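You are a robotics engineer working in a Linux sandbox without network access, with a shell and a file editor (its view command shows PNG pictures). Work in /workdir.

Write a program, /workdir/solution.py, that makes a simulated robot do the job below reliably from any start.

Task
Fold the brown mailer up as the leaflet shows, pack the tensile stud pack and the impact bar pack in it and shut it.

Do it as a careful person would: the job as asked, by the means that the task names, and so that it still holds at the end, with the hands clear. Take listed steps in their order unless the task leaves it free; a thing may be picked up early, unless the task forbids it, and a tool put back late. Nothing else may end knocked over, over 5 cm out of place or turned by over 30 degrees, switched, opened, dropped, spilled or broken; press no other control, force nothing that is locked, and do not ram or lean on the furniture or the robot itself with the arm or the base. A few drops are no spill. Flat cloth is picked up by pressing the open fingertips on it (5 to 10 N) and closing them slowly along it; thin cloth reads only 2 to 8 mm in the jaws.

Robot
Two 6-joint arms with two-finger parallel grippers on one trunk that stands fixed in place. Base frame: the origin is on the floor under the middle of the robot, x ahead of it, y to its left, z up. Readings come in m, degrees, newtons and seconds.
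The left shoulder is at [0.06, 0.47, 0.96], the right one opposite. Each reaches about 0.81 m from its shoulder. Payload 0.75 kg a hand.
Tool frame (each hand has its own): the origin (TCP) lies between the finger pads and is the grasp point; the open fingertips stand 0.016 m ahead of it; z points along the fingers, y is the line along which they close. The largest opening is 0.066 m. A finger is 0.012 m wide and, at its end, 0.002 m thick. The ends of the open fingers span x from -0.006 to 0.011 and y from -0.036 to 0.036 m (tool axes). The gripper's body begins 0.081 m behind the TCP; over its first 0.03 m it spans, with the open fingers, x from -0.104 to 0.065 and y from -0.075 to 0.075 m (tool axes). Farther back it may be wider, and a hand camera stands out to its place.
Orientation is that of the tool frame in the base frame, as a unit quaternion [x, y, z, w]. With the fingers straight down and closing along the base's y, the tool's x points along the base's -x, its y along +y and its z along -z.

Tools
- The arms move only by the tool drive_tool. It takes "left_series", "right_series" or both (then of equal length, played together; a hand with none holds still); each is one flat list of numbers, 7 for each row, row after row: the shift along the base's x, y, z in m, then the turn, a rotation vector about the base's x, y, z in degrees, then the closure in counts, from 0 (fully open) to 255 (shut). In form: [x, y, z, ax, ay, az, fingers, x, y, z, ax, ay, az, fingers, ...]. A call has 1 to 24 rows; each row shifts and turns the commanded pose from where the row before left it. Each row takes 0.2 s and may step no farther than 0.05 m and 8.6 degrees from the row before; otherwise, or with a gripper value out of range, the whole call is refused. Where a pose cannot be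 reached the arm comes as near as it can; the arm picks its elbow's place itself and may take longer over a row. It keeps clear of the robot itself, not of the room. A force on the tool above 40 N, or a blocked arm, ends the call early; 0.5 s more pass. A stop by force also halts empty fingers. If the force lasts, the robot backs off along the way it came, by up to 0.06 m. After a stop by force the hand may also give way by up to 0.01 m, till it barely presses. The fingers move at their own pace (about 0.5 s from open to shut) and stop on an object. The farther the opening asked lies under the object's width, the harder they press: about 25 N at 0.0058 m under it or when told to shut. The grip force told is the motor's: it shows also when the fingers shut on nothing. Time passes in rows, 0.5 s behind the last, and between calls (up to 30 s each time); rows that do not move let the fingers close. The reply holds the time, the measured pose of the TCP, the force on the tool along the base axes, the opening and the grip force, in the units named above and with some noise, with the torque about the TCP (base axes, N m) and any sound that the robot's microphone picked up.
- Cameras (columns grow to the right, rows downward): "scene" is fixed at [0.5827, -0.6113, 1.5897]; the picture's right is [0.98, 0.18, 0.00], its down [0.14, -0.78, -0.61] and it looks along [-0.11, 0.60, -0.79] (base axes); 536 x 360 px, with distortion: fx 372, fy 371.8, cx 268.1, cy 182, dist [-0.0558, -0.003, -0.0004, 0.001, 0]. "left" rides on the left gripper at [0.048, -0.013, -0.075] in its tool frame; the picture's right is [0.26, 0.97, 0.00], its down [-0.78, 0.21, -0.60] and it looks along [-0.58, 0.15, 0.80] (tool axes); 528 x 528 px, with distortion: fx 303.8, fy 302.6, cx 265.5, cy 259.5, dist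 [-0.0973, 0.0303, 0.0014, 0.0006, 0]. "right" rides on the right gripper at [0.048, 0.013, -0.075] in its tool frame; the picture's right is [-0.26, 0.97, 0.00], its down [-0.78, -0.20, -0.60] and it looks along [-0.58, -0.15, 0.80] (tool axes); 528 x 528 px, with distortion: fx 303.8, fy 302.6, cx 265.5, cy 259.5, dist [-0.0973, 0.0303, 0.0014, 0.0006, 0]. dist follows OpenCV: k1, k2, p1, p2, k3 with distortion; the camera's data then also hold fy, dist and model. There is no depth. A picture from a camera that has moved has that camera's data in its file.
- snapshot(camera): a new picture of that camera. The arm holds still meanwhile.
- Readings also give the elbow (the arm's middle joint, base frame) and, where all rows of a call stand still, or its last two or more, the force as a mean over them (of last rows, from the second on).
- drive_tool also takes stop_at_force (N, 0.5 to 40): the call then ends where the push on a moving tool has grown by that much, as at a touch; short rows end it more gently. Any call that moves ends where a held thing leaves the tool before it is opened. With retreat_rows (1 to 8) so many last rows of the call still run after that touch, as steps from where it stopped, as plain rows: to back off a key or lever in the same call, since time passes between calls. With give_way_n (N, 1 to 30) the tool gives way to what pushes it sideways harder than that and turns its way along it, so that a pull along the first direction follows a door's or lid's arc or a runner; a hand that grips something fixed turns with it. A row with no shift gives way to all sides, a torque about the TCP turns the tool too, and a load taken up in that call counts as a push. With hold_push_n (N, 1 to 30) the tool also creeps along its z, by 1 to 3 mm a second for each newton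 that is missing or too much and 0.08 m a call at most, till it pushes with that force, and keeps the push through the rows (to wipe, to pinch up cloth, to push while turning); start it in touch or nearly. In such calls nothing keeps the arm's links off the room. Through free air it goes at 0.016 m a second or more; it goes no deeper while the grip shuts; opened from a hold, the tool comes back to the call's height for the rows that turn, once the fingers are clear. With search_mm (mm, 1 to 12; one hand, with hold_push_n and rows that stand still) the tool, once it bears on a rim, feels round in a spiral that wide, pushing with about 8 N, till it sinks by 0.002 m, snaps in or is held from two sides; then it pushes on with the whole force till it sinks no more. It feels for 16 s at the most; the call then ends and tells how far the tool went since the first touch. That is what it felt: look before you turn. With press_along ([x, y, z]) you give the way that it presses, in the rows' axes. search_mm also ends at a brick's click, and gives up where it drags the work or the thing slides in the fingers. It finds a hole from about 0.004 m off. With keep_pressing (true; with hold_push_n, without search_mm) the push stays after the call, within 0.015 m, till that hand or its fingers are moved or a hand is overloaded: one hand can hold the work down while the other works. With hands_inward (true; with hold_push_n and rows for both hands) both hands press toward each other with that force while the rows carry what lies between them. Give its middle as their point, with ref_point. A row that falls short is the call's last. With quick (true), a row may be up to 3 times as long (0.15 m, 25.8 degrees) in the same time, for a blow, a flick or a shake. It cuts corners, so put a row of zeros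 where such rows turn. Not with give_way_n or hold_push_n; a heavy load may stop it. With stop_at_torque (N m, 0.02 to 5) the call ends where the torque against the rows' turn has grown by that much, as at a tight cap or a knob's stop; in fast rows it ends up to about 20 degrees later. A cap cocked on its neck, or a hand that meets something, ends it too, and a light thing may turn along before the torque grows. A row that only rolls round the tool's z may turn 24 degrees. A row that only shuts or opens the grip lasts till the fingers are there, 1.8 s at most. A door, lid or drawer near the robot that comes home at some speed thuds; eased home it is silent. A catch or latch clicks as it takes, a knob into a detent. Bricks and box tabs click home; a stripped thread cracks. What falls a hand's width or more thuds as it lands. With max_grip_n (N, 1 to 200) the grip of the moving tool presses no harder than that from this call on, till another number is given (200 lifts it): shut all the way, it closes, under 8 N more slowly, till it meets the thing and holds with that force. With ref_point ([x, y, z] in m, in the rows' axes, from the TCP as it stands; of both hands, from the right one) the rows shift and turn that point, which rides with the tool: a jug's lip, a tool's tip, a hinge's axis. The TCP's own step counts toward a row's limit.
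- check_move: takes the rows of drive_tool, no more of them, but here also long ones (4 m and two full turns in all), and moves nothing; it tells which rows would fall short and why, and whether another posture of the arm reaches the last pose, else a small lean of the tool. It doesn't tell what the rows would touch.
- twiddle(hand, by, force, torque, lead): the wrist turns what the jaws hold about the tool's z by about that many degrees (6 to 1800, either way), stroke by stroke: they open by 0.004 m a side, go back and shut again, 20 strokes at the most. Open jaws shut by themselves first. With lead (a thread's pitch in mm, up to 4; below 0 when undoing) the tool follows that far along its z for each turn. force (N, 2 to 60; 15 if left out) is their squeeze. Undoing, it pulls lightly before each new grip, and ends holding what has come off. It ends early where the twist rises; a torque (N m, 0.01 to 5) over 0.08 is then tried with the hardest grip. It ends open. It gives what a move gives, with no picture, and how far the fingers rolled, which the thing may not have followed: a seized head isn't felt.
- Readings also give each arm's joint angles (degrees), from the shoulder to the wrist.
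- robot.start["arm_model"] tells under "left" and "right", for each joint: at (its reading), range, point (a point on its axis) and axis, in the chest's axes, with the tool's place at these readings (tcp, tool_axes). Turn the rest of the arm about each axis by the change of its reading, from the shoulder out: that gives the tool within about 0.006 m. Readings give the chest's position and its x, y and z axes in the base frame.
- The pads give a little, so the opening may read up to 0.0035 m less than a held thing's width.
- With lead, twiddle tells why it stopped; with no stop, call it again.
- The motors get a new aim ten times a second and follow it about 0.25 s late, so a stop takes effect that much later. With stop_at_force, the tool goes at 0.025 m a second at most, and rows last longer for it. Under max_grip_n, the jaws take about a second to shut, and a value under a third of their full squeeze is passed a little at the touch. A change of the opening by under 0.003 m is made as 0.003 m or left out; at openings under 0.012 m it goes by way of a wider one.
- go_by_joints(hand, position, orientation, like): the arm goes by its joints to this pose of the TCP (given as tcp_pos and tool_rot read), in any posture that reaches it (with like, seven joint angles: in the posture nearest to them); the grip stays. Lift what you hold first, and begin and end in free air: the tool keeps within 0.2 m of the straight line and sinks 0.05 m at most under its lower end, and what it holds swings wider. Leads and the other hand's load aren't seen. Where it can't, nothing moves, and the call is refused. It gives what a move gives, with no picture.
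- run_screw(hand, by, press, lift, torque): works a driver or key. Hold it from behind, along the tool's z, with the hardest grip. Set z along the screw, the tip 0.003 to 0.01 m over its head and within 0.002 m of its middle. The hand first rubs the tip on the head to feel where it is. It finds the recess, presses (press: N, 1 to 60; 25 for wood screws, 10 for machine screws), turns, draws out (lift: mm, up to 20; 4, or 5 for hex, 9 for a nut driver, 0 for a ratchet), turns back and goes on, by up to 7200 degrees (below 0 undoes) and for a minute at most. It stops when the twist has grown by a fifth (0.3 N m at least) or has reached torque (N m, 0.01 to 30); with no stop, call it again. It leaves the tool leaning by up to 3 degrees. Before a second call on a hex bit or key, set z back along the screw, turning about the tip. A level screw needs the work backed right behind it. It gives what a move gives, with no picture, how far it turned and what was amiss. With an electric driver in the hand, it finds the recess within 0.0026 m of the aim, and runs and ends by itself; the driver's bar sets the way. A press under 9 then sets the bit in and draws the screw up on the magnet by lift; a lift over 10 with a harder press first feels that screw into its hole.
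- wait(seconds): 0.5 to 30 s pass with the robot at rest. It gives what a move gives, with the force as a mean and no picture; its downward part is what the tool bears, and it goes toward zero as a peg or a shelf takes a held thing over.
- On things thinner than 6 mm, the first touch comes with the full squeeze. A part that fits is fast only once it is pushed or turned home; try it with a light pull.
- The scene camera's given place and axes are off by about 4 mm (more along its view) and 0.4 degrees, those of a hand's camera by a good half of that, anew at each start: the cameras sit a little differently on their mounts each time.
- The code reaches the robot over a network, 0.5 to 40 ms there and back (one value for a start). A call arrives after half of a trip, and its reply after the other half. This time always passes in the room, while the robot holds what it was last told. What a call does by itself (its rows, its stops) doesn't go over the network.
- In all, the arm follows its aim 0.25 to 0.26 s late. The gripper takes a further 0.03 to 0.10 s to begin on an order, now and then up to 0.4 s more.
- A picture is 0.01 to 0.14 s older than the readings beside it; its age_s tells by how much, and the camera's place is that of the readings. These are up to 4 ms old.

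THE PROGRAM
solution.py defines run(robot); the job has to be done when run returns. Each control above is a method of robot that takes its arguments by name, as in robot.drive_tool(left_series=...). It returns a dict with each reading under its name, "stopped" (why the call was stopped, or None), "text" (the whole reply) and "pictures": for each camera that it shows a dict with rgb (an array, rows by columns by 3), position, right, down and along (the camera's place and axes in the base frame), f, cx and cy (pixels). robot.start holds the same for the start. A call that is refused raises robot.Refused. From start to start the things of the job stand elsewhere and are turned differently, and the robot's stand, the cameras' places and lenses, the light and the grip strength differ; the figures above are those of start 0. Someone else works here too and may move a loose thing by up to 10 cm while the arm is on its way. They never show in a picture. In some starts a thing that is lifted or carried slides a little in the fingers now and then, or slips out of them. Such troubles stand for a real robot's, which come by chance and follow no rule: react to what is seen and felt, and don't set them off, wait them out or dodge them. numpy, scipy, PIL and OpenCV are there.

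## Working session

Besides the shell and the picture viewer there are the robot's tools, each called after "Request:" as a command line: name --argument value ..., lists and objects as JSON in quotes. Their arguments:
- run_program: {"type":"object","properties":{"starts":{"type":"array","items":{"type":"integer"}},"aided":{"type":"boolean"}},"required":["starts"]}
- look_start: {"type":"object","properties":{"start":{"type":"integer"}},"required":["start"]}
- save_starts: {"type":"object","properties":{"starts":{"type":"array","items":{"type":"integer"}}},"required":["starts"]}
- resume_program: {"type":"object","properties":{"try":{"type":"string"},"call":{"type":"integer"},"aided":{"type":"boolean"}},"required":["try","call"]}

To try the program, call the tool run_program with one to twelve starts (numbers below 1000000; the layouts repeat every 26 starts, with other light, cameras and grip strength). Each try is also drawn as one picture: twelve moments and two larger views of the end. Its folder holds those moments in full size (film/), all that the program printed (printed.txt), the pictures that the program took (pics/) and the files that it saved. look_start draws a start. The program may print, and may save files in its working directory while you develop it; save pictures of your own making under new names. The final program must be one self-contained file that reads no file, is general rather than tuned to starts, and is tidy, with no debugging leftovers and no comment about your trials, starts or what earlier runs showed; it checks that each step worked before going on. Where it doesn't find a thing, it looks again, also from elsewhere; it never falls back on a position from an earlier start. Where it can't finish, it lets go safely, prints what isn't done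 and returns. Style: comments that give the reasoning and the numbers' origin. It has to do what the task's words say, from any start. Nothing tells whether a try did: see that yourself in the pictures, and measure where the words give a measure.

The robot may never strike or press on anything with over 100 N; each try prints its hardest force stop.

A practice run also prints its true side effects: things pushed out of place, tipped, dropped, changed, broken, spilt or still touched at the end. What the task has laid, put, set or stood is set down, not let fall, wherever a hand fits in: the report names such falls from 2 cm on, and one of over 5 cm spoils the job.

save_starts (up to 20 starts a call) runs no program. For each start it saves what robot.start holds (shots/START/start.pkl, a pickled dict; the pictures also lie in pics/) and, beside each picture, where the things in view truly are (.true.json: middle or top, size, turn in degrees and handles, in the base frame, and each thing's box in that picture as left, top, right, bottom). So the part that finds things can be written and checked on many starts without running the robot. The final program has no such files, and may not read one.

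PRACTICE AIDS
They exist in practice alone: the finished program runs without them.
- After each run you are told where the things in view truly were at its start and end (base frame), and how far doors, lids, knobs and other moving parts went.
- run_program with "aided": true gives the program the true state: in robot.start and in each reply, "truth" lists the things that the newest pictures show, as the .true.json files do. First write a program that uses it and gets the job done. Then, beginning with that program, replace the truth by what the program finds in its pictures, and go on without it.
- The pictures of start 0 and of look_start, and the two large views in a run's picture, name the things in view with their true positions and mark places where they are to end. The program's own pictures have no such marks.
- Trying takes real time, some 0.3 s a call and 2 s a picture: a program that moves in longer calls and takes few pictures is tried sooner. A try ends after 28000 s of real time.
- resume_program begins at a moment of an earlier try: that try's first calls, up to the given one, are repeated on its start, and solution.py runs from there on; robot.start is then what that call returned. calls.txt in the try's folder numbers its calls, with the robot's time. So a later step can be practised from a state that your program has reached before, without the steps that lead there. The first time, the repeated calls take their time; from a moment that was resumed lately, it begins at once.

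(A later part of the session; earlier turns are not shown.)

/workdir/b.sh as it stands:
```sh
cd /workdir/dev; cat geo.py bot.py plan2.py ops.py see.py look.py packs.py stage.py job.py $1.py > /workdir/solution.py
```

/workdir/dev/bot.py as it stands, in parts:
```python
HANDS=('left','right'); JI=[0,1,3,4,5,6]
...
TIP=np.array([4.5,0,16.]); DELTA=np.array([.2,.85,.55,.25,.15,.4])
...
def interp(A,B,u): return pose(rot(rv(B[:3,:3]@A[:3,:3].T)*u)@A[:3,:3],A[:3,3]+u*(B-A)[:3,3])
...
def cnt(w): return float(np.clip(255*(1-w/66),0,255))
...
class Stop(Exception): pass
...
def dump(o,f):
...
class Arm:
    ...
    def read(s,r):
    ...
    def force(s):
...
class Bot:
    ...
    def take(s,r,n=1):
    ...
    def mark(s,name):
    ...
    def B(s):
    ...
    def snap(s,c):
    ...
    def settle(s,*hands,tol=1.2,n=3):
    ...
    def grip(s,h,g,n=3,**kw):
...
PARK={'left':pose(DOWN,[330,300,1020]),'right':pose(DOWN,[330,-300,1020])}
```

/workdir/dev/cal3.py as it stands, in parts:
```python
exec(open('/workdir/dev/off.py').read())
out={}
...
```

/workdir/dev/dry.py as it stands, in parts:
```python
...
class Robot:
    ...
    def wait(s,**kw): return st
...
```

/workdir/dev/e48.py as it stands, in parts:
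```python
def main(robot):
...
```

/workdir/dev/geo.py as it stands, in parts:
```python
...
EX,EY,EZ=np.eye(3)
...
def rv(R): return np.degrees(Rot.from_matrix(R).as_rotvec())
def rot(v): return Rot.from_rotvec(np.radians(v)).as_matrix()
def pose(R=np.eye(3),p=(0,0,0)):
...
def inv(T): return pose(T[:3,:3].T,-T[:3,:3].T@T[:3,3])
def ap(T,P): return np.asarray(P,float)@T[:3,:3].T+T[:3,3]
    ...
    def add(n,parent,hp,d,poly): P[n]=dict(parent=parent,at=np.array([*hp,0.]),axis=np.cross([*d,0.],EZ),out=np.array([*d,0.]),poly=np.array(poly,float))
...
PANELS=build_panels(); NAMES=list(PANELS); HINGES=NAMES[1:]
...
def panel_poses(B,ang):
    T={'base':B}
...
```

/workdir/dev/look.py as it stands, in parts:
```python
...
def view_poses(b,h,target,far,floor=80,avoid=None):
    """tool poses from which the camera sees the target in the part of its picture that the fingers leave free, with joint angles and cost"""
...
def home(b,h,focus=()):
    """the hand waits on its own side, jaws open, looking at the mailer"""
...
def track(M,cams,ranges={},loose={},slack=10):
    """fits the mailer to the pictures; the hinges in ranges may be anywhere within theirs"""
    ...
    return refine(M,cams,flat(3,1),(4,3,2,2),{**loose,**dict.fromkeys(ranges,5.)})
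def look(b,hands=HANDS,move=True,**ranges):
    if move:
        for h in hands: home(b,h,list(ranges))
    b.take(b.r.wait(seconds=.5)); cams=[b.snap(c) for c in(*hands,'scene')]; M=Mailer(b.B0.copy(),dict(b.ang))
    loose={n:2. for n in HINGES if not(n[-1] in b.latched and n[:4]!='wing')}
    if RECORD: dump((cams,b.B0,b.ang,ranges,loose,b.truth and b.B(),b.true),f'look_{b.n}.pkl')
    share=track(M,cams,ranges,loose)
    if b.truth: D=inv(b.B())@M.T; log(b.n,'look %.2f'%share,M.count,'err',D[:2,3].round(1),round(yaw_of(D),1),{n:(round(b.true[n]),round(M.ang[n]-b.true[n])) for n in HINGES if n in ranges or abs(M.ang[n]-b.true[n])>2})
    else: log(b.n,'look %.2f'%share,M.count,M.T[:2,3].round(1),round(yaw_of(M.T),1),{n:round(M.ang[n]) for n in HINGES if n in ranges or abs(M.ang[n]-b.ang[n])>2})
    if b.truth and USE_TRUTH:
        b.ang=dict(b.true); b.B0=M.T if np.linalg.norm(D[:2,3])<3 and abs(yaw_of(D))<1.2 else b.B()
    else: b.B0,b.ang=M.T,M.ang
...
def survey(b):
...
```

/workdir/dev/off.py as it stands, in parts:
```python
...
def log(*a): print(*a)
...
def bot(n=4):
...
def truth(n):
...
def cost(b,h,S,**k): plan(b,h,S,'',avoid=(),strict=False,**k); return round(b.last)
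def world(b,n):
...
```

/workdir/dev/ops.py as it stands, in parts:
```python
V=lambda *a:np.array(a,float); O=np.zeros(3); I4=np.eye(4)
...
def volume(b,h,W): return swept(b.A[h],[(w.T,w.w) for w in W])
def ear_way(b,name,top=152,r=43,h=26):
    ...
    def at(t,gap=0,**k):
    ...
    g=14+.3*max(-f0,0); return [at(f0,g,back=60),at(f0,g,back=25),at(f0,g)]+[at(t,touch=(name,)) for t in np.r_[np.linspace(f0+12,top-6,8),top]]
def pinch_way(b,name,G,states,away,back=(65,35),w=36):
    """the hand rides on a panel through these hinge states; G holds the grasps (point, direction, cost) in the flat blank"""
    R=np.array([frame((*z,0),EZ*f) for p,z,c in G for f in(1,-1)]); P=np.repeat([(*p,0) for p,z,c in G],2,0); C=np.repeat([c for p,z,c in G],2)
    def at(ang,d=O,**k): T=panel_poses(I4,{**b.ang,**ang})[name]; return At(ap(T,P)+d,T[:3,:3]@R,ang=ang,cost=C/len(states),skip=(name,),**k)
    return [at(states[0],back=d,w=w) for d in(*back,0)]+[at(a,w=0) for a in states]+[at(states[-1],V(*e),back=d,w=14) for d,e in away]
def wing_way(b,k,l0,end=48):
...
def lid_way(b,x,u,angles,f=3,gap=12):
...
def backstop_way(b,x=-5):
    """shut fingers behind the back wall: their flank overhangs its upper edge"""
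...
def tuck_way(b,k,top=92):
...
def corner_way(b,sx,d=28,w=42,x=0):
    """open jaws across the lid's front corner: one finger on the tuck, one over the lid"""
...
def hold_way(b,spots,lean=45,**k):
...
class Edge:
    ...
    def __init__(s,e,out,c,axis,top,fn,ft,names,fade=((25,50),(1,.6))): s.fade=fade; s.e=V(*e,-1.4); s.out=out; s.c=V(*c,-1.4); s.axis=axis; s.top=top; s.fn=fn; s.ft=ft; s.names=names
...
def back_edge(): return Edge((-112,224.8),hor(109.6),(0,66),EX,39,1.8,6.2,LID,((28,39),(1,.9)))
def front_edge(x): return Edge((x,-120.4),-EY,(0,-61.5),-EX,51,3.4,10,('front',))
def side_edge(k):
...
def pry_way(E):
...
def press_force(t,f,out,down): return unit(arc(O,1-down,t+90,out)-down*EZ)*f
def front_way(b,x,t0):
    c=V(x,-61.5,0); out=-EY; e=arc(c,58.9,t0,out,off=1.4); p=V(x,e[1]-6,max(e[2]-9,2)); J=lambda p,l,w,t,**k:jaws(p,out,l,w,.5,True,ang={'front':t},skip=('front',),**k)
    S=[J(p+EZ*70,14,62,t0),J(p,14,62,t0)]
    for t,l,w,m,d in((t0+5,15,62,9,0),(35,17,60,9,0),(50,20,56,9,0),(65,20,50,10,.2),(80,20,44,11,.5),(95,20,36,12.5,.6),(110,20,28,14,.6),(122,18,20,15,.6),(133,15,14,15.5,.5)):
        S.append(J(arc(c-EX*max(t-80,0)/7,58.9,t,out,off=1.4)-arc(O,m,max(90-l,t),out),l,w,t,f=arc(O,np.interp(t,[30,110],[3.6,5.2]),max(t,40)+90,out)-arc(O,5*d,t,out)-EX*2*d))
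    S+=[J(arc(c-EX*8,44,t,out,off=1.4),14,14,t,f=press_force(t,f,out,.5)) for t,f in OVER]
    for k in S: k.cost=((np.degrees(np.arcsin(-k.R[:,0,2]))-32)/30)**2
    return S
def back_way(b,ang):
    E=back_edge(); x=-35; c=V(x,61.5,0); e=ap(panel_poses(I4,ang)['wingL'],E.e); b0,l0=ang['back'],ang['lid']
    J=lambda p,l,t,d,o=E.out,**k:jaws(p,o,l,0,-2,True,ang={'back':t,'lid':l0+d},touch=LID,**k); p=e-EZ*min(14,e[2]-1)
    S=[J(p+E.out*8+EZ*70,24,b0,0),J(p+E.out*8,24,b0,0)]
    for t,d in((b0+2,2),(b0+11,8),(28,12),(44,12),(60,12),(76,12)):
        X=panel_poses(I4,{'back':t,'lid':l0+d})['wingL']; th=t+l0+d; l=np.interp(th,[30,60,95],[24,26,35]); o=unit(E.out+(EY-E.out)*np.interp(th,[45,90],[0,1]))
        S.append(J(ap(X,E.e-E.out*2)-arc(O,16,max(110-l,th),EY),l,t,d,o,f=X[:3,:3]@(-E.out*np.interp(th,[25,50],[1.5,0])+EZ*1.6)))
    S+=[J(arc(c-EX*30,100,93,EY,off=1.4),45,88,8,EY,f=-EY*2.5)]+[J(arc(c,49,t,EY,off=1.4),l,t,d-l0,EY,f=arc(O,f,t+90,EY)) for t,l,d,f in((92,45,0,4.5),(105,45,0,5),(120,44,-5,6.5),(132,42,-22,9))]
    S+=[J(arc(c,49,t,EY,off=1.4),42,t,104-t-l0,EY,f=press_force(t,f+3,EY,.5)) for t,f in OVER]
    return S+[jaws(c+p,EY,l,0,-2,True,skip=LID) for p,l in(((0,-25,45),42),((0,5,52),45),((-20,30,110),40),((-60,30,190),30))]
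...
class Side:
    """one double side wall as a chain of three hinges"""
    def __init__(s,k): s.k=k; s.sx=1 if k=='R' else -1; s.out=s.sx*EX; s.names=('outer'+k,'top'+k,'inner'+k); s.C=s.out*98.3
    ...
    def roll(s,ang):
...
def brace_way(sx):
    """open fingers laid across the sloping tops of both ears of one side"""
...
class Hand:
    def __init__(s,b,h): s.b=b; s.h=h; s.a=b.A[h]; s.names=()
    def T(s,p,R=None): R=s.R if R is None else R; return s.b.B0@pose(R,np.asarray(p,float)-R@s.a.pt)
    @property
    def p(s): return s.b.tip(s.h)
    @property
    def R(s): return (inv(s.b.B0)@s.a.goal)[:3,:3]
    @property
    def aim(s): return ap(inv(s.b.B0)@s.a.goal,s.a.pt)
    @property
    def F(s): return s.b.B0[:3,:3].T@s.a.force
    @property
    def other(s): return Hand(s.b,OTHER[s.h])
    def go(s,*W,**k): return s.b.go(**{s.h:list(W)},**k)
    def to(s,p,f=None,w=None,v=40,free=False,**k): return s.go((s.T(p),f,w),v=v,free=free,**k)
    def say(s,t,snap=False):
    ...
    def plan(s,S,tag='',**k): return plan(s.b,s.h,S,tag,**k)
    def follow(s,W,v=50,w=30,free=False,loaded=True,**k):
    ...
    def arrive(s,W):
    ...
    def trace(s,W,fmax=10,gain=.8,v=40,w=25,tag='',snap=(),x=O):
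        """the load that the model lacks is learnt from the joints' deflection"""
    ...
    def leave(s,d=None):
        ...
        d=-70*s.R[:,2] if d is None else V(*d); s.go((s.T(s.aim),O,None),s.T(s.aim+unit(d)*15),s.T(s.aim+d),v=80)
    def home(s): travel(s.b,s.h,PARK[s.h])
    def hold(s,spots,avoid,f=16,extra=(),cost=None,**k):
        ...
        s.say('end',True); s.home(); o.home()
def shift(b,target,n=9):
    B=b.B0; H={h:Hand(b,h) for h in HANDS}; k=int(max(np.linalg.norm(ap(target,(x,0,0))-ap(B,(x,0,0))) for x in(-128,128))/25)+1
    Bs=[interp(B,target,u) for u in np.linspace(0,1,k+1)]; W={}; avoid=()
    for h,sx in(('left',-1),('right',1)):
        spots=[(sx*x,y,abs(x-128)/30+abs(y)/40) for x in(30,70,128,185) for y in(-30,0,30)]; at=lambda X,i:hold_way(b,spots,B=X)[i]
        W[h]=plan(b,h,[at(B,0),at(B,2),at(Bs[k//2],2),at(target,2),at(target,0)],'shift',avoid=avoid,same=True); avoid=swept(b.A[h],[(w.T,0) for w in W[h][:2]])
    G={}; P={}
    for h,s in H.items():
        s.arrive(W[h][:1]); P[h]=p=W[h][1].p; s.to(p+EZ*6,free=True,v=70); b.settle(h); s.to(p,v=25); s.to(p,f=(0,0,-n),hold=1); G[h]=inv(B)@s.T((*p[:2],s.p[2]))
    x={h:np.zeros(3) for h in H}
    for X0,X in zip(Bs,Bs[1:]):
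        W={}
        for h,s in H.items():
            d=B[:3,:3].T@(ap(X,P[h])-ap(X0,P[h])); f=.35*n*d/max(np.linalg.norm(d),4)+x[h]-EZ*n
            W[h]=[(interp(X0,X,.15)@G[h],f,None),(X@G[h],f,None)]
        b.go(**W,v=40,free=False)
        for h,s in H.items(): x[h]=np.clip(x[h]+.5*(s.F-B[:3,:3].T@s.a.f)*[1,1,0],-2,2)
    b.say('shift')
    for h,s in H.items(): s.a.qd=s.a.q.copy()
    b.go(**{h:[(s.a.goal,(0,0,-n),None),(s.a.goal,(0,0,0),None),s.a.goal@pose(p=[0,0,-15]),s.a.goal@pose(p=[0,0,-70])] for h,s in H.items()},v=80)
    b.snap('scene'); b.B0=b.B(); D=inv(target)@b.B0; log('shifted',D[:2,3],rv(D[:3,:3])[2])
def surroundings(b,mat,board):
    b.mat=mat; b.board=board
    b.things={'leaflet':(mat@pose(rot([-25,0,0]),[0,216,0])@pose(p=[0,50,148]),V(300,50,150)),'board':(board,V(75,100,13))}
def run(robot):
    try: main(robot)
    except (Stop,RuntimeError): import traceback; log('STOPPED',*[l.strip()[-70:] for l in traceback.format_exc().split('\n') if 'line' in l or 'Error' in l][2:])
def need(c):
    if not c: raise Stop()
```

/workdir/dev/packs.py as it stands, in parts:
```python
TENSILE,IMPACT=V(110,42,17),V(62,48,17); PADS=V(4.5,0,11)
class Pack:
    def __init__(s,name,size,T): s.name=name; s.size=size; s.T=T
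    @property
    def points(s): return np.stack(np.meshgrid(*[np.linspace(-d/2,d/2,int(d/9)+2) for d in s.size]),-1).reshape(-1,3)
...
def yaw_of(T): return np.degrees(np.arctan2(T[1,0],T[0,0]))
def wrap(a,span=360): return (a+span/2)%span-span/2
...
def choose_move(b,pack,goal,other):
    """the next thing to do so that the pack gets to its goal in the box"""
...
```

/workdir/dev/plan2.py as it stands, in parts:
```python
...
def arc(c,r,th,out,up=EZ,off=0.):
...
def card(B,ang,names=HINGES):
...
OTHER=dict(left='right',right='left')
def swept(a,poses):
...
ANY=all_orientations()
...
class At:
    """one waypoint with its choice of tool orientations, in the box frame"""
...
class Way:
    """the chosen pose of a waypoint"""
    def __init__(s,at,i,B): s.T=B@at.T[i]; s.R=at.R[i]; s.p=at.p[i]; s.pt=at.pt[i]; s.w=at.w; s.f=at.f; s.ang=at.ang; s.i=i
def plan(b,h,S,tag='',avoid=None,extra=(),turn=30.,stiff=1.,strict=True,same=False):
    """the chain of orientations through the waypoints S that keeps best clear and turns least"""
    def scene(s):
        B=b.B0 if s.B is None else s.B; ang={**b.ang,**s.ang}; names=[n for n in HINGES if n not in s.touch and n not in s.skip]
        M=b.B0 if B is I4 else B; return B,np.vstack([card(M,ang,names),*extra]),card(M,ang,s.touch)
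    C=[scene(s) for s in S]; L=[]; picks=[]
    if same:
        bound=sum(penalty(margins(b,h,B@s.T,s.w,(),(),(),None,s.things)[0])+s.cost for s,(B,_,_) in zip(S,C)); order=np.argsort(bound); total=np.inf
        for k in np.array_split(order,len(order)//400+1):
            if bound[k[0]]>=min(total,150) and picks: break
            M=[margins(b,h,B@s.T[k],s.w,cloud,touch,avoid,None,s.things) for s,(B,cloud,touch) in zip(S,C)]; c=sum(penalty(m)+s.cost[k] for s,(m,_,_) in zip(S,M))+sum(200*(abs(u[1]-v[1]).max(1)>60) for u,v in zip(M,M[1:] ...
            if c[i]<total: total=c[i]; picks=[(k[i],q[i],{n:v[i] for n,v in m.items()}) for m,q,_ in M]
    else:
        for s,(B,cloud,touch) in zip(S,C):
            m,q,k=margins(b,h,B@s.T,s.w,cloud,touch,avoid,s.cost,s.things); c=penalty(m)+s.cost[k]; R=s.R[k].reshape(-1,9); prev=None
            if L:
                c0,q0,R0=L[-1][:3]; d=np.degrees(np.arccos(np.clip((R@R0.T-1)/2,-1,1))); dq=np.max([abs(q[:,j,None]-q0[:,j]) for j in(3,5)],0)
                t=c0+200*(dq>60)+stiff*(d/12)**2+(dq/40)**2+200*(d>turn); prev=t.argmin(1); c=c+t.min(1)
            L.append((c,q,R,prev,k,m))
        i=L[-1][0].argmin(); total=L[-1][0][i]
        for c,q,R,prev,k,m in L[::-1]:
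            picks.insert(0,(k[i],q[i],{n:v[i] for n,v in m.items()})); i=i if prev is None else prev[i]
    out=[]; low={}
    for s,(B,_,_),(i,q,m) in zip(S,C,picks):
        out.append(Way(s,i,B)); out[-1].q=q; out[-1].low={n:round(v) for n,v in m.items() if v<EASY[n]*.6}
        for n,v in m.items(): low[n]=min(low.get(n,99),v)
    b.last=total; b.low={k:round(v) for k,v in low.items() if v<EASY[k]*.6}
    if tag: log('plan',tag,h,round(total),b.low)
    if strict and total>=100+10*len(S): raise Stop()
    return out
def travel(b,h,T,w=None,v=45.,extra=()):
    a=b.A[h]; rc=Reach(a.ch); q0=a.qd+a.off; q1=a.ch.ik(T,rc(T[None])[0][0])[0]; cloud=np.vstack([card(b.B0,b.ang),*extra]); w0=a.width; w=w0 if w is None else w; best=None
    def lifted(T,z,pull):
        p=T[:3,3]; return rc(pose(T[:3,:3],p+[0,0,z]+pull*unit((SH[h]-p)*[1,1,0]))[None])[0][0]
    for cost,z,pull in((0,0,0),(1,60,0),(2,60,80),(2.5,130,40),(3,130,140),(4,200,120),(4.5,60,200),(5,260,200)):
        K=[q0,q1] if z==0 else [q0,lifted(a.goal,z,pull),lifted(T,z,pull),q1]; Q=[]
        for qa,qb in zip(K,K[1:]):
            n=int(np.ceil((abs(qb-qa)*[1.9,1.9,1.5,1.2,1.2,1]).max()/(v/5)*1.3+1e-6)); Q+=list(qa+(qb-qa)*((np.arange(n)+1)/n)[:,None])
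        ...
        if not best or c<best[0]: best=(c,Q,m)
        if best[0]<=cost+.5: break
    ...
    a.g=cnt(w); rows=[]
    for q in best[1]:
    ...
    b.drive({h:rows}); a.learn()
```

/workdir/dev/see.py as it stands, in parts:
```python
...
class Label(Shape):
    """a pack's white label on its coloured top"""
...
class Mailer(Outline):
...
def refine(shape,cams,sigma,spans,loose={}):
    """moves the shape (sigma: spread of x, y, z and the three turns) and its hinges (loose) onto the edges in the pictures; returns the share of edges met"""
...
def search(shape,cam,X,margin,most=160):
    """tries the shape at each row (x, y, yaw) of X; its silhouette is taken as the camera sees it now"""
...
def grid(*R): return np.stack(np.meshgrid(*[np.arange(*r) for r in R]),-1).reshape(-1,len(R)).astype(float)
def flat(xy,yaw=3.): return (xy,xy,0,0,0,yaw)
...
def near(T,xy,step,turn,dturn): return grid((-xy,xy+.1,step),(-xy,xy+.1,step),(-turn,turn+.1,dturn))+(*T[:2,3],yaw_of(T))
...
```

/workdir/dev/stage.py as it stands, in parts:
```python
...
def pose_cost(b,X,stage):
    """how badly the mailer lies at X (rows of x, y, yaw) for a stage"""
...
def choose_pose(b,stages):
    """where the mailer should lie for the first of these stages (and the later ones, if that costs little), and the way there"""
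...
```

```bash
cd /workdir/dev; python3 - <<'E'
s=open('plan2.py').read()
s=s.replace("    def __init__(s,at,i,B): s.T=B@at.T[i]; s.R=","    @property\n    def T(s): return (s.b.B0 if s.B is None else s.B)@s.local\n    def __init__(s,b,at,i): s.b=b; s.B=at.B; s.local=at.T[i]; s.R=")
s=s.replace("out.append(Way(s,i,B))","out.append(Way(b,s,i))")
s=s.replace("def travel(b,h,T,w=None,v=45.,extra=()):","def travel(b,h,T,w=None,v=55.,extra=()):")
open('plan2.py','w').write(s)

s=open('ops.py').read()
s=s.replace("    for t,l,w,m,d in((t0+5,15,62,9,0),(35,17,60,9,0),(50,20,56,9,0),(65,20,50,10,.2),(80,20,44,11,.5),(95,20,36,12.5,.6),(110,20,28,14,.6),(122,18,20,15,.6),(133,15,14,15.5,.5)):\n",
"    for t,l,w,m,d in((t0+5,15,62,9,0),(35,17,60,9,0),(50,20,56,9,0),(65,20,50,10,.2),(80,20,44,11,.5),(95,20,36,12.5,.6),(110,20,28,14,.6),(122,18,20,15,.6),(133,15,14,15.5,.5)):\n        t=max(t,t0+5)\n")
s=s.replace("    for t,d in((b0+2,2),(b0+11,8),(28,12),(44,12),(60,12),(76,12)):\n","    for t,d in((b0+2,2),(b0+11,8),(28,12),(44,12),(60,12),(76,12)):\n        t=min(max(t,b0+d),80)\n")
s=s.replace("def pinch_way(b,name,G,states,away,back=(65,35),w=36):","def pinch_way(b,name,G,states,away,back=(65,35),w=36,between=()):")
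s=s.replace("    def at(ang,d=O,**k): T=panel_poses(I4,{**b.ang,**ang})[name]; return At(ap(T,P)+d,T[:3,:3]@R,ang=ang,cost=C/len(states),skip=(name,),**k)",
"    def at(ang,d=O,**k): T=panel_poses(I4,{**b.ang,**ang})[name]; return At(ap(T,P)+d,T[:3,:3]@R,ang=ang,cost=C/len(states),skip=(name,),touch=between,B=ang.get('B'),**k)")
a=s.index("    def home(s): travel"); b=s.index("def shift(")
s=s[:a]+'''    def home(s): home(s.b,s.h)
    def look(s,**ranges): look(s.b,[s.h],**ranges)
    def hold(s,spots,avoid,f=16,extra=(),cost=None,**k):
        S=hold_way(s.b,spots,**k); o=s.other.a
        if cost: S[-1].cost=S[-1].cost+cost(S[-1])
        s.press(s.plan(S,'hold',avoid=np.vstack([avoid,swept(o,[(o.goal,o.width)])]),extra=extra,same=True),f)
    def press(s,W,f):
        s.arrive(W[:2]); glance(s.b,OTHER[s.h]); p=W[-1].p; s.to(p+EZ*6,free=True,v=60); s.b.settle(s.h); s.to(p,v=25); s.to(p,f=-EZ*f,hold=1); s.b.holder=(s.h,f); s.say('hold')
    def dwell(s,t=20): s.b.take(s.b.r.wait(seconds=t))
    def pry(s,W,E):
        """friction lift: open jaws, the outer finger's pad on the edge"""
        s.arrive(W[:2]); e=E.e.copy(); out=E.out
        s.to(e-out*6+EZ*2.8,f=(0,0,-2),v=20,hold=1); e[2]=s.p[2]-2.8; s.say('top'); s.go((s.T(e-out*6+EZ*7),O,None),v=30,free=False)
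        for k in range(3):
            s.to(e+out*6+EZ*7,f=O,v=50); s.to(e+out*6,f=(0,0,-4),v=15,hold=1)
            if s.p[2]<e[2]+1.9: break
            s.say('landed high'); s.to(e+out*6+EZ*7,f=O); e=e+out*4
        s.to(E.e*[1,1,0]+EZ*e[2]-out*1.5,f=-out*E.ft-EZ*3,v=15,hold=1)
        for _ in range(3):
            if -s.F@out>E.ft*.6: break
            s.to(s.p-out*2,v=15,hold=1)
        s.say('push'); p=s.p; s.go(*[(s.T(p+EZ*z),-out*E.ft+EZ*f,None) for z,f in((0,-2),(0,-1),(0,0),(.4,.4),(.8,.8))],hold=1,free=False); s.say('eased'); p=s.p*[1,1,0]+p*EZ; X=lambda t:E.X(t,p-E.e)
        s.go(*[(s.T(ap(X(t),p)),X(t)[:3,:3]@(-out*E.ft*np.interp(t,*E.fade)+EZ*E.fn*min(1,t/14)),None) for t in np.linspace(E.top/13,E.top,6)],v=45,free=False); s.say('pry')
        s.go(*[(s.T(ap(X(t),p+out*d)),O,None) for d,t in((3,E.top-5),(12,E.top*.6))],v=40,free=False); s.leave((0,0,60))
    def overfold(s,W,name,c,out,r,goal,f):
        """pushes a wall over in steps, each aimed from where the fingertip has got to, and lets the crease set"""
        def angle(): d=s.p-c; return np.degrees(np.arctan2(d[2],d@out))-.7
        t=angle(); force=lambda t,f:press_force(t,f,out,np.interp(t,(108,135),(0,.45)))
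        for k in range(20):
            s.say(f'over {t:.1f} f {f:.0f}')
            if t>goal-2.5: break
            u=min(t+(10 if t<125 else 6),goal); k=min(W,key=lambda k:abs(k.ang[name]-u)); s.a.pt=k.pt; s.go((s.T(arc(c,r,u+.7,out),k.R),force(u,f),k.w),v=25,hold=1,free=False); t0,t=t,angle()
            if f>=21 and t<t0+1: break
            f=min(21,f+np.clip((u-t)*.5,.5,4))
        s.to(s.p,f=force(t,f*.85)); s.dwell(25); s.say(f'held {angle():.1f}')
def until(done,op,tries):
    for _ in range(tries):
        if done(): return
        op()
    need(done())
def raise_back(b):
    s=Hand(b,'left'); s.names=('back','lid','bearL'); E=back_edge(); lifted=lambda:b.ang['back']*1.6+b.ang['lid']>4
    P=s.plan(pry_way(E),'pry',avoid=(),same=True); W=s.plan(back_way(b,dict(back=7,lid=1)),'back',avoid=())
    s.other.hold([(-20+dx,y,abs(dx)/30+(y+40)/25) for dx in(0,30,60) for y in(-48,-32,-16)],volume(b,s.h,P+W[:-4]),20,cost=lid_stop,lean=54)
    def pry(): s.pry(P,E); b.ang.update(back=5,lid=-1); s.look(back=(0,12,1))
    until(lifted,pry,4); W=s.plan(back_way(b,b.ang),'back')
    s.arrive(W[:2]); s.follow(W[2:5],v=50); s.say('lift'); s.follow(W[5:8],v=80); s.say('up'); s.follow(W[8:10],v=70); s.follow(W[10:11],v=30); s.overfold(W[10:-4],'back',V(W[-5].p[0],61.5,0),EY,49,146,5)
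    b.ang.update(back=83,lid=-12); s.follow(W[-4:-2],v=60); s.follow(W[-2:],v=100,free=True); s.other.leave(); look(b,back=(40,100),lid=(-40,20),bearL=(-20,4),bearR=(-20,4))
def raise_front(b):
    s=Hand(b,'right'); s.names=('front','fearR'); o=s.other; options=[]; lifted=lambda:b.ang['front']>9
    if not lifted():
        for x,lean in((50,36),(70,36),(35,27),(60,18),(25,45)):
            S=pry_way(front_edge(x)); S[0].cost=S[0].cost+((np.degrees(np.arcsin(-S[0].R[:,0,2]))-lean)/4)**2; P=s.plan(S,avoid=(),same=True,strict=False); c=b.last
            H=o.plan(hold_way(b,[(x-dx,y,dx/40) for dx in(25,42) for y in(0,20,35)]),avoid=volume(b,s.h,P),same=True,strict=False); options.append((c+b.last,x,P,H))
            if c+b.last<25: break
        c,x,P,H=min(options,key=lambda t:t[0]); log('front pry',[round(t[0]) for t in options]); need(c<100); o.press(H,21)
        def pry(): s.pry(P,front_edge(x)); b.ang['front']=15; s.look(front=(0,30))
        until(lifted,pry,5); o.leave()
    x=78; W=s.plan(front_way(b,x,b.ang['front']),'front',avoid=())
    o.hold([(xx,y,abs(xx-x+60)/15) for xx in(0,-20,-40,-60) for y in(12,28)],volume(b,s.h,W),21,extra=[card(b.B0,{**b.ang,'front':t},('front','fearL')) for t in(125,150)])
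    s.arrive(W[:2]); s.follow(W[2:7]); s.say('up'); s.follow(W[7:-2],v=35); s.follow(W[-2:-1],v=25); s.overfold(W[-4:],'front',V(x-8,-61.5,0),-EY,44,145,8)
    b.ang['front']=85; s.follow(W[-3:-9:-1],loaded=False); s.leave((0,-10,70)); o.leave(); look(b,front=(30,104),fearL=(-24,4),fearR=(-24,4))
def fold_ears(b,k):
    s=Hand(b,'right' if k=='R' else 'left'); sx=1 if k=='R' else -1; N=[n for n in('bear'+k,'fear'+k) if b.ang[n]<75]; W=[]; a0=dict(b.ang)
    for n in N: W+=s.plan(ear_way(b,n),n,avoid=()); b.ang[n]=90
    b.ang=a0; s.other.hold([(-sx*x,0,(x-30)/30) for x in(30,50,70)],volume(b,s.h,W),12)
    for n in N:
        wall=PANELS[n]['parent']; s.names=(n,wall); W=s.plan(ear_way(b,n),n); s.arrive(W[:3]); s.follow(W[3:-3],v=60); s.trace(W[-3:],fmax=4,tag=n); s.dwell()
        b.ang[n]=88; s.follow(W[-2:-7:-1],v=70,loaded=False); s.leave(); ranges={wall:(60,94),n:(-20,110,3)}
        if n==N[-1]: s.other.leave(); look(b,**ranges)
        else: s.look(**ranges)
def roll_side(b,k):
    s=Hand(b,'right' if k=='R' else 'left'); D=Side(k); o=s.other; out=D.out; s.names=D.names+('front','back'); E=side_edge(k); outer,top,inner=D.names; brace=not b.latched
    if not brace or b.ang[outer]<28:
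        P=s.plan(pry_way(E),'pry',same=True,avoid=()); W=s.plan(D.lift(dict(zip(D.names,(0,2,16)))),'lift',avoid=())
        if not brace: W+=s.plan(D.roll(dict(zip(D.names,(42,3,18)))),'roll',avoid=())
        o.hold([(-D.sx*x,0,x/30) for x in(0,25,50,65)],volume(b,s.h,P+W),18)
    def pry(): s.pry(P,E); b.ang.update({top:2,inner:14}); s.look(**{inner:(-2,34)})
    def lift():
        W=s.plan(D.lift(b.ang),'lift'); s.arrive(W[:2]); s.follow(W[2:],v=50); s.say('lift'); b.ang[outer]=42; s.follow(W[-2:-6:-1],loaded=False,v=60); s.leave((30*D.sx,0,60)); s.look(**{outer:(0,60),inner:(0,40)})
    until(lambda:D.at(*[b.ang[n] for n in D.names],57.6)[2]>8,pry,5); until(lambda:b.ang[outer]>=28,lift,2)
    if brace:
        if b.holder: o.leave()
        W=o.plan(brace_way(-D.sx),'brace',same=True); o.arrive(W[:2]); o.follow(W[2:],v=12,hold=2); s.say('braced')
    W=s.plan(D.roll(b.ang),'roll'); s.arrive(W[:2]); s.follow(W[2:-5],v=35,w=15); s.say('top'); s.follow(W[-5:],v=25,w=15); s.say('down')
    b.ang.update(dict.fromkeys(D.names,90.)); s.a.pt=TIP; s.to(out*85+EZ*11,f=O,w=32,v=20); o.leave((0,0,40)); b.clicks=0
    s.to(out*92+EZ*11,f=O,w=20,v=20,hold=2); s.say('half')
    for _ in range(3):
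        if not s.to(out*95+EZ*11,w=5,v=20,hold=5)['stopped']: break
    s.say('shut'); b.grip(s.h,cnt(38),4); s.to(s.p+EZ*70,v=60,free=True); s.say('out'); b.grip(s.h,255,4)
    s.to(out*94.5+EZ*68,free=True); b.settle(s.h); s.to(out*94.5+EZ*61,v=15); s.to(out*94+EZ*60.5,f=-EZ*12,hold=3); s.say('press'); s.leave((0,0,30))
    if b.clicks:
        b.latched.add(k); b.ang.update({'fear'+k:90.,'bear'+k:90.,'front':88.,'back':88.}); look(b,back=(70,94),front=(70,94),lid=(-40,10))
    else: look(b,**{outer:(30,96),top:(0,100,4),inner:(0,110,4)})
'''+s[b:]
s=s.replace("def shift(b,target,n=9):","def shift(b,target,n=13):")
s=s.replace("s.arrive(W[h][:1]); P[h]=p=","s.arrive(W[h][:1]); h=='left' and glance(b,'right'); P[h]=p=")
s=s.replace("    b.snap('scene'); b.B0=b.B(); D=inv(target)@b.B0; log('shifted',D[:2,3],rv(D[:3,:3])[2])\n",'''    b.B0=target; look(b,slack=30); D=inv(target)@b.B0; log('shifted',D[:2,3],rv(D[:3,:3])[2])
def move_way(b,target):
    """the mailer is taken by its front wall once that stands, else by its lid"""
    states=[dict(B=pose(p=EZ*z)@interp(b.B0,target,u)) for u,z in((0,0),(0,2.5),(.33,2.5),(.67,2.5),(1,2.5),(1,0))]; away=((0,O),(35,O),(70,O))
    if b.ang['front']>65: return pinch_way(b,'front',[((x,-99),(np.sin(np.radians(g)),np.cos(np.radians(g))),(g/30)**2+abs(x)/60) for x in(-55,-28,28,55) for g in range(-50,51,10)],states,away)
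    return pinch_way(b,'lid',[((sx*60,226),(-sx*np.sin(np.radians(g)),-np.cos(np.radians(g))),(g/40)**2) for sx in(-1,1) for g in range(-20,81,10)],states,away,(100,60),between=('tuck','wingL','wingR'))
def plan_move(b,target):
    options=[]
    for u in(1,.66,.4):
        for h in HANDS: X=interp(b.B0,target,u); W=plan(b,h,move_way(b,X),same=True,strict=False,avoid=()); options.append((b.last+40*(1-u),h,W,X,b.low))
        if min(o[0] for o in options)<25: break
    return min(options,key=lambda o:o[0])
def move_box(b,target):
    c,h,W,X,low=plan_move(b,target); log('move',h,round(c),low,X[:2,3].round(),round(yaw_of(X))); need(c<150); s=Hand(b,h); travel(b,OTHER[h],PARK[OTHER[h]])
    s.arrive(W[:2]); glance(b,h); s.follow(W[2:3],80,free=True); b.settle(h); b.grip(h,255,6,max_grip_n=14); s.say('pinched'); s.follow(W[3:9],v=70,w=20,free=True,hold=1); b.B0=X; s.say('moved')
    b.grip(h,cnt(14),3,max_grip_n=200); s.follow(W[10:],v=80,free=True); look(b,slack=20); D=inv(X)@b.B0; log('moved',D[:2,3],rv(D[:3,:3])[2])
''')
a=s.index("def run(robot):"); s=s[:a]+'''def need(c):
    if not c: raise Stop()
def where():
    import traceback; return [l.strip().split(', ',1)[-1] for l in traceback.format_exc().split('\\n') if ', line' in l or 'Error' in l][1:]
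def run(robot):
    try: main(robot)
    except Exception: log('STOPPED',*where())
'''
open('ops.py','w').write(s)

s=open('look.py').read()
s=s.replace("def look(b,hands=HANDS,move=True,**ranges):","""def glance(b,h):
    \"\"\"makes sure that the mailer still lies where it was seen\"\"\"
    cams=[b.snap(h),b.snap('scene')]; M=Mailer(b.B0.copy(),dict(b.ang)); share=refine(M,cams,flat(4,1.5),(5,3,2),dict.fromkeys(HINGES,1.)); D=inv(b.B0)@M.T
    log(b.n,'glance %.2f'%share,M.count,M.seen,D[:2,3].round(1),round(yaw_of(D),1)); need(M.seen<40 or (share>.3 and np.linalg.norm(D[:2,3])<5 and abs(yaw_of(D))<2.5))
def look(b,hands=HANDS,move=True,slack=10,**ranges):""")
s=s.replace("    share=track(M,cams,ranges,loose)\n","""    if slack>10: search(M,cams[-1],near(M.T,slack,6,slack*.6,3),6)
    share=track(M,cams,ranges,loose)
    if share<.35:
        log('lost',round(share,2)); M=Mailer(b.B0.copy(),dict(b.ang)); search(M,cams[-1],near(M.T,130,8,48,4),7); share=track(M,cams,ranges,loose)
""").replace("b.B0,b.ang,ranges,loose,b.truth","b.B0,b.ang,ranges,loose,slack,b.truth")
open('look.py','w').write(s)
E
cat > job.py <<'E'
def rest_height(b,p):
    """the height of the middle of a pack that lies flat at p"""
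    inside=lambda T,*half:(abs(ap(inv(T),p)[:2])<half).all()
    return b.B0[2,3]+(15.1 if inside(b.board,75,100) else 9.9 if inside(b.B0,92,60) else 7.1 if inside(b.mat,200,200) else 5.1)
def pack_view(b,P):
    a=b.R; T,q,c=view_poses(b,'right',P.T[:3,3],(200,250,300),90); eyes=(T@a.HE)[:,:3,3]; D=eyes-P.T[:3,3]; cams=c+np.linalg.norm(D,axis=1)/40+(np.linalg.norm(D[:,:2],axis=1)/D[:,2])**2*3+abs(q-a.qd).max(1)/50
    travel(b,'right',T[cams.argmin()],66); b.take(b.r.wait(seconds=.5)); return b.snap('right')
def see_pack(b,P,known=True):
    for k in range(not known,3):
        L=P.label()
        if k:
            b.go(right=PARK['right']) if False else None; X=near(b.board,150,4,87,6) if k==1 else grid((230,800,5),(-420,300,5),(0,180,8)); L.T[2,3]=b.B0[2,3]+12; search(L,b.snap('scene'),X,3,24); P.T=L.T
        cam=pack_view(b,P); L=P.label(); search(L,cam,near(L.T,36 if k else 15,3,15,3),2.5,32); L.T[2,3]=rest_height(b,L.T[:3,3]); search(L,cam,near(L.T,12,1.5,6,2),2.5,32); share=refine(L,[cam],(5,5,.5,.3,.3,4),(5,3,2,2))
        if b.truth:
            t=b.truth[P.name]; T=pose(rot(EZ*t['yaw']),np.array(t['centre'])*1000); dump((cam,P.name,T),f'pack_{b.n}.pkl'); log('  see',P.name[:3],k,'%.2f'%share,T[:3,3].round(),t['yaw'],t['tilt'],'err',(L.T-T)[:3,3].round(1),round(wrap(yaw_of(L.T)-t['yaw'],180),1),'in box',ap(inv(b.B()),T[:3,3]).round(),round(wrap(t['yaw']-yaw_of(b.B()),180)))
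            if USE_TRUTH and (share<.6 or np.linalg.norm((L.T-T)[:3,3])>4): P.T=T; return
        if share>.6: P.T=pose(rot(EZ*yaw_of(L.T)),L.T[:3,3]); return
    raise Stop()
def drag(b,W):
    R=Hand(b,'right'); R.arrive(W[:2]); R.follow(W[2:3],v=20); R.go((W[2].T,-EZ*5,None),hold=1,free=False); R.go((W[3].T,-EZ*5,None),v=40,free=False); R.say('dragged'); R.go((W[3].T,O,None),W[4].T)
def held(b,P,rel):
    cam=b.snap('right'); L=P.label(b.R.T@rel); share=refine(L,[cam],(4,4,3,5,5,5),(25,16,10,6,3,2)); D=inv(rel)@inv(b.R.T)@L.T; log('  held %.2f'%share,L.count,round(b.R.w),D[:3,3].round(1),rv(D[:3,:3]).round(1)); dump((cam,P.name,b.R.T@rel),f'held_{b.n}.pkl')
def carry(b,P,W,G):
    R=Hand(b,'right'); R.arrive(W[:2]); held(b,P,inv(b.R.T)@P.T); R.follow(W[2:3],80,free=True); b.settle('right'); b.grip('right',255,6,max_grip_n=10); R.say('grip'); need(abs(R.a.w-P.size[1])<5); rel=inv(b.R.T)@P.T
    R.go(W[3].T,v=60); held(b,P,rel); R.go(*[w.T for w in W[4:11]],v=120); b.settle('right'); R.say('over'); held(b,P,rel); P.T=b.R.T@rel; need(abs(R.a.w-P.size[1])<5)
    R.go(W[11].T,v=20,hold=1,free=False); R.say('down'); b.grip('right',cnt(P.size[1]+7),4,max_grip_n=200); R.go(W[12].T,v=40); P.T=G
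def push_back(b):
    R=Hand(b,'right'); b.grip('right',255,3); U=ANY[ANY[:,2,2]<-.8]
    S=[At(R.aim,[R.R],pt=R.a.pt)]+[At(p,U,n=EY,cost=(U[:,0,1]*3)**2) for p in((0,-26,36),(0,-31,9),(0,15,9),(0,5,40),(0,0,90))]
    W=R.plan(S,'push',turn=25); R.follow(W[1:3],free=True); R.follow(W[3:4],v=25); R.follow(W[4:],free=True)
def in_box(b,P): p=ap(inv(b.B0),P.cloud); return (abs(p[:,:2])<(93,63)).all() and p[:,2].max()<42
def put_in(b,P,G,o):
    R=Hand(b,'right'); travel(b,'left',PARK['left'])
    for k in range(6):
        see_pack(b,P,P.seen); P.seen=True
        if in_box(b,P): return
        if not in_box(b,o): see_pack(b,o,o.seen); o.seen=True
        kind,Q,W,T=choose_move(b,P,b.B0@G,[o]); log('move',kind,Q.name,round(b.last),b.low); need(b.last<150)
        if kind=='drag': drag(b,W); Q.T=T; continue
        carry(b,Q,W,T)
        if kind=='in' and P is b.packs[0]: push_back(b); P.T=b.B0@pose(p=[0,37,10])
        else: R.go(R.T(R.aim+EZ*70))
def wings(b):
    L,R=Hand(b,'left'),Hand(b,'right'); L.names=R.names=('wingL','wingR','lid','back','tuck')
    def let_go(s,sx): b.grip(s.h,cnt(14),3,max_grip_n=200); p=s.aim-s.R[:,2]*30; s.go(s.T(p),s.T(p+(sx*35,0,10)),s.T(p+(sx*45,0,70)),v=60)
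    WL=L.plan(wing_way(b,'L',b.ang['lid']),'wing',avoid=(),same=True); WR=R.plan(wing_way(b,'R',-2),'wing',avoid=(),same=True)
    L.arrive(WL[:2]); glance(b,'right'); L.follow(WL[2:3],80,free=True); b.settle('left'); b.grip('left',255,6,max_grip_n=14); L.say('pinched'); L.follow(WL[3:6],v=40); b.ang['lid']=-2; L.say('up',True)
    R.arrive(WR[:3]); b.grip('right',255,6,max_grip_n=14); R.say('pinched')
    b.go(left=[w.T for w in WL[6:16]],right=[w.T for w in WR[6:16]],v=40,w=25,free=False); b.ang.update(lid=46,wingL=90,wingR=90); L.dwell(10); let_go(L,-1); L.say('L free',True)
    W=L.plan(lid_way(b,-10,75,(47,54,61,68)),'lid'); L.arrive(W[:2]); L.follow(W[2:3],v=25,hold=2); let_go(R,1); R.say('R free',True)
    L.follow(W[3:],v=40,hold=2); L.dwell(25); L.say('held',True); b.ang['lid']=52; L.follow(W[-2:0:-1],loaded=False,v=50); L.leave(); look(b,lid=(-10,75),tuck=(-14,14),wingL=(0,96,4),wingR=(0,96,4))
def tuck(b):
    L,R=Hand(b,'left'),Hand(b,'right'); L.names=R.names=('wingL','wingR','lid','back','tuck'); t0=b.ang['tuck']; T=[]
    if t0<35: T=R.plan(tuck_way(b,'R'),'tuck',avoid=(),same=True); b.ang['tuck']=50
    C=R.plan(corner_way(b,1),'corner',avoid=(),same=True); b.ang['tuck']=t0
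    S=L.plan(backstop_way(b),'stop',avoid=volume(b,'right',T+C),same=True); L.arrive(S[:2]); glance(b,'right'); L.follow(S[2:],v=20,hold=1); L.say('stop'); b.holder=('left',0)
    if T:
        R.arrive(T[:3]); b.grip('right',255,6,max_grip_n=14); R.say('pinched'); R.follow(T[4:10],w=30); R.say('bent',True)
        R.dwell(10); R.follow(T[10:12]); b.grip('right',cnt(14),3,max_grip_n=200); b.ang['tuck']=50; R.follow(T[13:],v=60,free=True); R.look(lid=(36,70),tuck=(0,80)); b.mark('creased')
    C=R.plan(corner_way(b,1),'corner',same=True); R.arrive(C[:2])
    for w in C[2:]: R.follow([w],v=30); R.say(f'corner {w.ang}',True)
    b.ang.update(lid=73,tuck=100); R.leave(); L.leave(); look(b,lid=(40,94),tuck=(20,116,3))
def press_home(b):
    L=Hand(b,'left'); L.names=('wingL','wingR','lid','back','tuck','front')
    W=L.plan(lid_way(b,0,95,(b.ang['lid'],82,91),4),'lid'); L.arrive(W[:2]); L.follow(W[2:],v=25,hold=2)
    L.to(L.p,f=-EZ*8,hold=3); L.dwell(25); b.ang.update(lid=91,tuck=89); L.leave(); look(b,lid=(60,96,1))
STAGES=['back','front','sides','close']
def position(b,stage):
    for _ in range(4):
        W=choose_pose(b,STAGES[STAGES.index(stage):])
        if not W: break
        log('position',stage,[(*map(round,T[:2,3]),round(yaw_of(T))) for T in W]); (move_box if b.ang['back']>60 else shift)(b,W[0])
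def withdraw(b):
    b.holder=None
    for h in HANDS:
        s=Hand(b,h); s.a.qd=s.a.q.copy(); s.a.f=O
        b.grip(h,cnt(min(66,s.a.w+10)),3,max_grip_n=200)
        try: s.leave()
        except (Stop,RuntimeError): log('withdraw',*where())
    look(b)
def step(b,name,stage,done,op,tries=3):
    for k in range(tries):
        if done(): break
        b.mark(name); log('=====',name,k)
        try: position(b,stage); op()
        except (Stop,RuntimeError): log('FAILED',*where()); withdraw(b)
    log('DONE' if done() else 'GAVE UP',name,{k:round(v) for k,v in b.true.items() if abs(v)>1.5}); need(done())
def job(b,last=''):
    A=lambda n:b.ang[n]; eared=lambda:max(A(e+k) for e in('fear','bear') for k in'LR')>40; T,I=b.packs
    steps=[('back','back',lambda:A('back')>70 or eared(),lambda:raise_back(b)),('front','front',lambda:A('front')>72 or eared(),lambda:raise_front(b))]
    steps+=[('ears'+k,'sides',lambda k=k:min(A('fear'+k),A('bear'+k))>=75,lambda k=k:fold_ears(b,k)) for k in'RL']+[('side'+k,'sides',lambda k=k:k in b.latched,lambda k=k:roll_side(b,k)) for k in'RL']
    steps+=[('tensile','close',lambda:in_box(b,T),lambda:put_in(b,T,pose(p=[0,-5,10]),I)),('impact','close',lambda:in_box(b,I),lambda:put_in(b,I,pose(rot(EZ*90),[30,-19,10]),T))]
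    steps+=[('wings','close',lambda:A('lid')>42 and min(A('wingL'),A('wingR'))>60,lambda:(look(b),wings(b))),('tuck','close',lambda:A('tuck')>80,lambda:tuck(b)),('press','close',lambda:A('lid')+A('back')>177,lambda:press_home(b))]
    for s in steps:
        step(b,*s)
        if s[0]==last: break
    b.mark('end')
def begin(robot):
    b=Bot(robot); survey(b); b.packs=[Pack(n,b.board) for n in KINDS]; look(b); return b
E
python3 - <<'E'
s=open('/workdir/dev/packs.py').read()
s=s.replace("TENSILE,IMPACT=V(110,42,17),V(62,48,17); PADS=V(4.5,0,11)","KINDS={'tensile stud pack':(V(110,42,17),V(95,32),(1,-1,0)),'impact bar pack':(V(62,48,17),V(51,38),(1,0,-1))}; PADS=V(4.5,0,11)")
s=s.replace("    def __init__(s,name,size,T): s.name=name; s.size=size; s.T=T\n","    def __init__(s,name,T): s.name=name; s.size=KINDS[name][0]; s.T=T; s.seen=False\n    def label(s,T=None): return Label(*KINDS[s.name][1:],.3,(s.T if T is None else T).copy(),8.5)\n")
open('/workdir/dev/packs.py','w').write(s)
s=open('/workdir/dev/job.py').read()
s=s.replace("b.go(right=PARK['right']) if False else None; ","")
open('/workdir/dev/job.py','w').write(s)
E
cat > /tmp/t2.py <<'E'
exec(open('/workdir/dev/off.py').read())
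for n in map(int,sys.argv[1:]):
    b=bot(n); world(b,n); o=[n]; P=lambda T:(*map(round,T[:2,3]),round(yaw_of(T))); o+=[P(b.B0)]
    for st,ang in(('back',dict(back=83,lid=-12)),('front',dict(front=85)),('sides',dict(fearL=90,fearR=90,bearL=90,bearR=90,outerL=90,outerR=90,topL=90,topR=90,innerL=90,innerR=90,back=89,front=89,lid=-22)),('close',{})):
        o.append('| '+st)
        for k in range(4):
            W=choose_pose(b,STAGES[STAGES.index(st):])
            if not W: break
            if st=='back': X=W[0]; o.append(P(X))
            else: c,h,_,X,low=plan_move(b,W[0]); o.append(f'{h[0]}{c:.0f}{P(X)}'+(str(low) if c>30 else ''))
            b.B0=X
        o.append('c%.0f'%pose_cost(b,V(*b.B0[:2,3],yaw_of(b.B0))[None],st)[0]); b.ang.update(ang)
    print(*o,flush=True)
E
OMP_NUM_THREADS=1 python3 /tmp/t2.py $(seq 0 12) > /tmp/a.txt 2>&1 & OMP_NUM_THREADS=1 python3 /tmp/t2.py $(seq 13 25) > /tmp/b.txt 2>&1; wait; cat /tmp/a.txt /tmp/b.txt | tr -d ' ' | tr '|' ' '
```

```text
0(348,115,-66) back(325,95,-58)c0 frontc0 sidesl1(365,55,-86)c0 closec0
1(301,149,-55) back(325,115,-50)c0 frontc0 sidesl1(335,95,-70)l1(365,55,-90)c0 closec0
2(339,100,-67) back(325,85,-62)c0 frontc0 sidesl1(365,65,-86)c0 closec0
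3(346,182,-46) back(335,175,-46)c0 frontl3(325,155,-50)c6 sidesl1(315,145,-74)l1(345,115,-90)c0 closel1(365,65,-86)c0
4(371,27,-53) back(345,25,-50)c0 frontc0 sidesl1(365,35,-86)c0 closec0
5(304,164,-47) back(285,165,-42)c0 frontl3(295,145,-62)l3(375,45,-86)c4 sidesc0 closec0
6(348,91,-61) back(325,85,-62)c0 frontc0 sidesl1(365,55,-86)c0 closec0
7(298,138,-23) backc0 frontl8(295,125,-54)l3(385,55,-86)c0 sidesc0 closec0
8(317,75,-27) backc0 frontl12(385,45,-86)c0 sidesc0 closec0
9(370,32,-33) backc0 frontl5(385,35,-86)c0 sidesc0 closec0
10(340,20,-8) backc0 frontl8(355,25,-42)l3(385,35,-86)c0 sidesc0 closec0
11(355,146,-78) back(325,125,-62)c0 frontc0 sidesl1(365,65,-86)c0 closec0
12(276,62,-38) backc0 frontl6(385,55,-86)c0 sidesc0 closec0
13(283,95,-68) back(255,85,-58)c0 frontl3(325,115,-62)c0 sidesl1(335,115,-86)c1 closel1(365,55,-86)c0
14(352,89,-40) backc0 frontl3(345,85,-58)c0 sidesl1(365,55,-86)c0 closec0
15(338,52,-27) backc0 frontl8(345,55,-58)l3(385,45,-86)c0 sidesc0 closec0
16(270,146,-34) backc0 frontl3(315,185,-50)c34 sidesl6(285,165,-78)l15(335,115,-94)c1 closel1(355,75,-86)c2
17(334,153,-71) back(335,125,-66)c0 frontc0 sidesl1(365,65,-86)c0 closec0
18(246,156,-45) back(245,165,-34)c0 frontl3(255,155,-82)l3(285,15,-62)c64 sidesr3(305,65,-82)l5(315,95,-90)l2(335,125,-94)c1 closel1(335,75,-90)c8
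19(299,62,-43) backc0 frontl3(385,55,-86)c0 sidesc0 closec0
20(328,115,-16) backc0 frontl9(385,115,-86)c0 sidesc0 closel1(385,55,-86)c0
21(369,101,-62) back(345,85,-54)c0 frontc0 sidesl1(365,55,-86)c0 closec0
22(355,45,-29) back(355,65,-50)c0 frontc0 sidesl1(365,55,-86)c0 closec0
23(328,38,-22) backc0 frontl8(355,35,-58)c0 sidesl1(365,35,-86)c0 closec0
24(301,231,-28) backc0 frontl3(285,195,-50)l3(295,175,-62)c56 sidesl2(305,155,-74)l2(345,115,-90)c0 closel1(355,65,-86)c1
25(380,102,-56) backc0 frontl3(365,85,-70)l3(365,85,-74)l3(385,55,-86)c0 sidesc0 closec0
```

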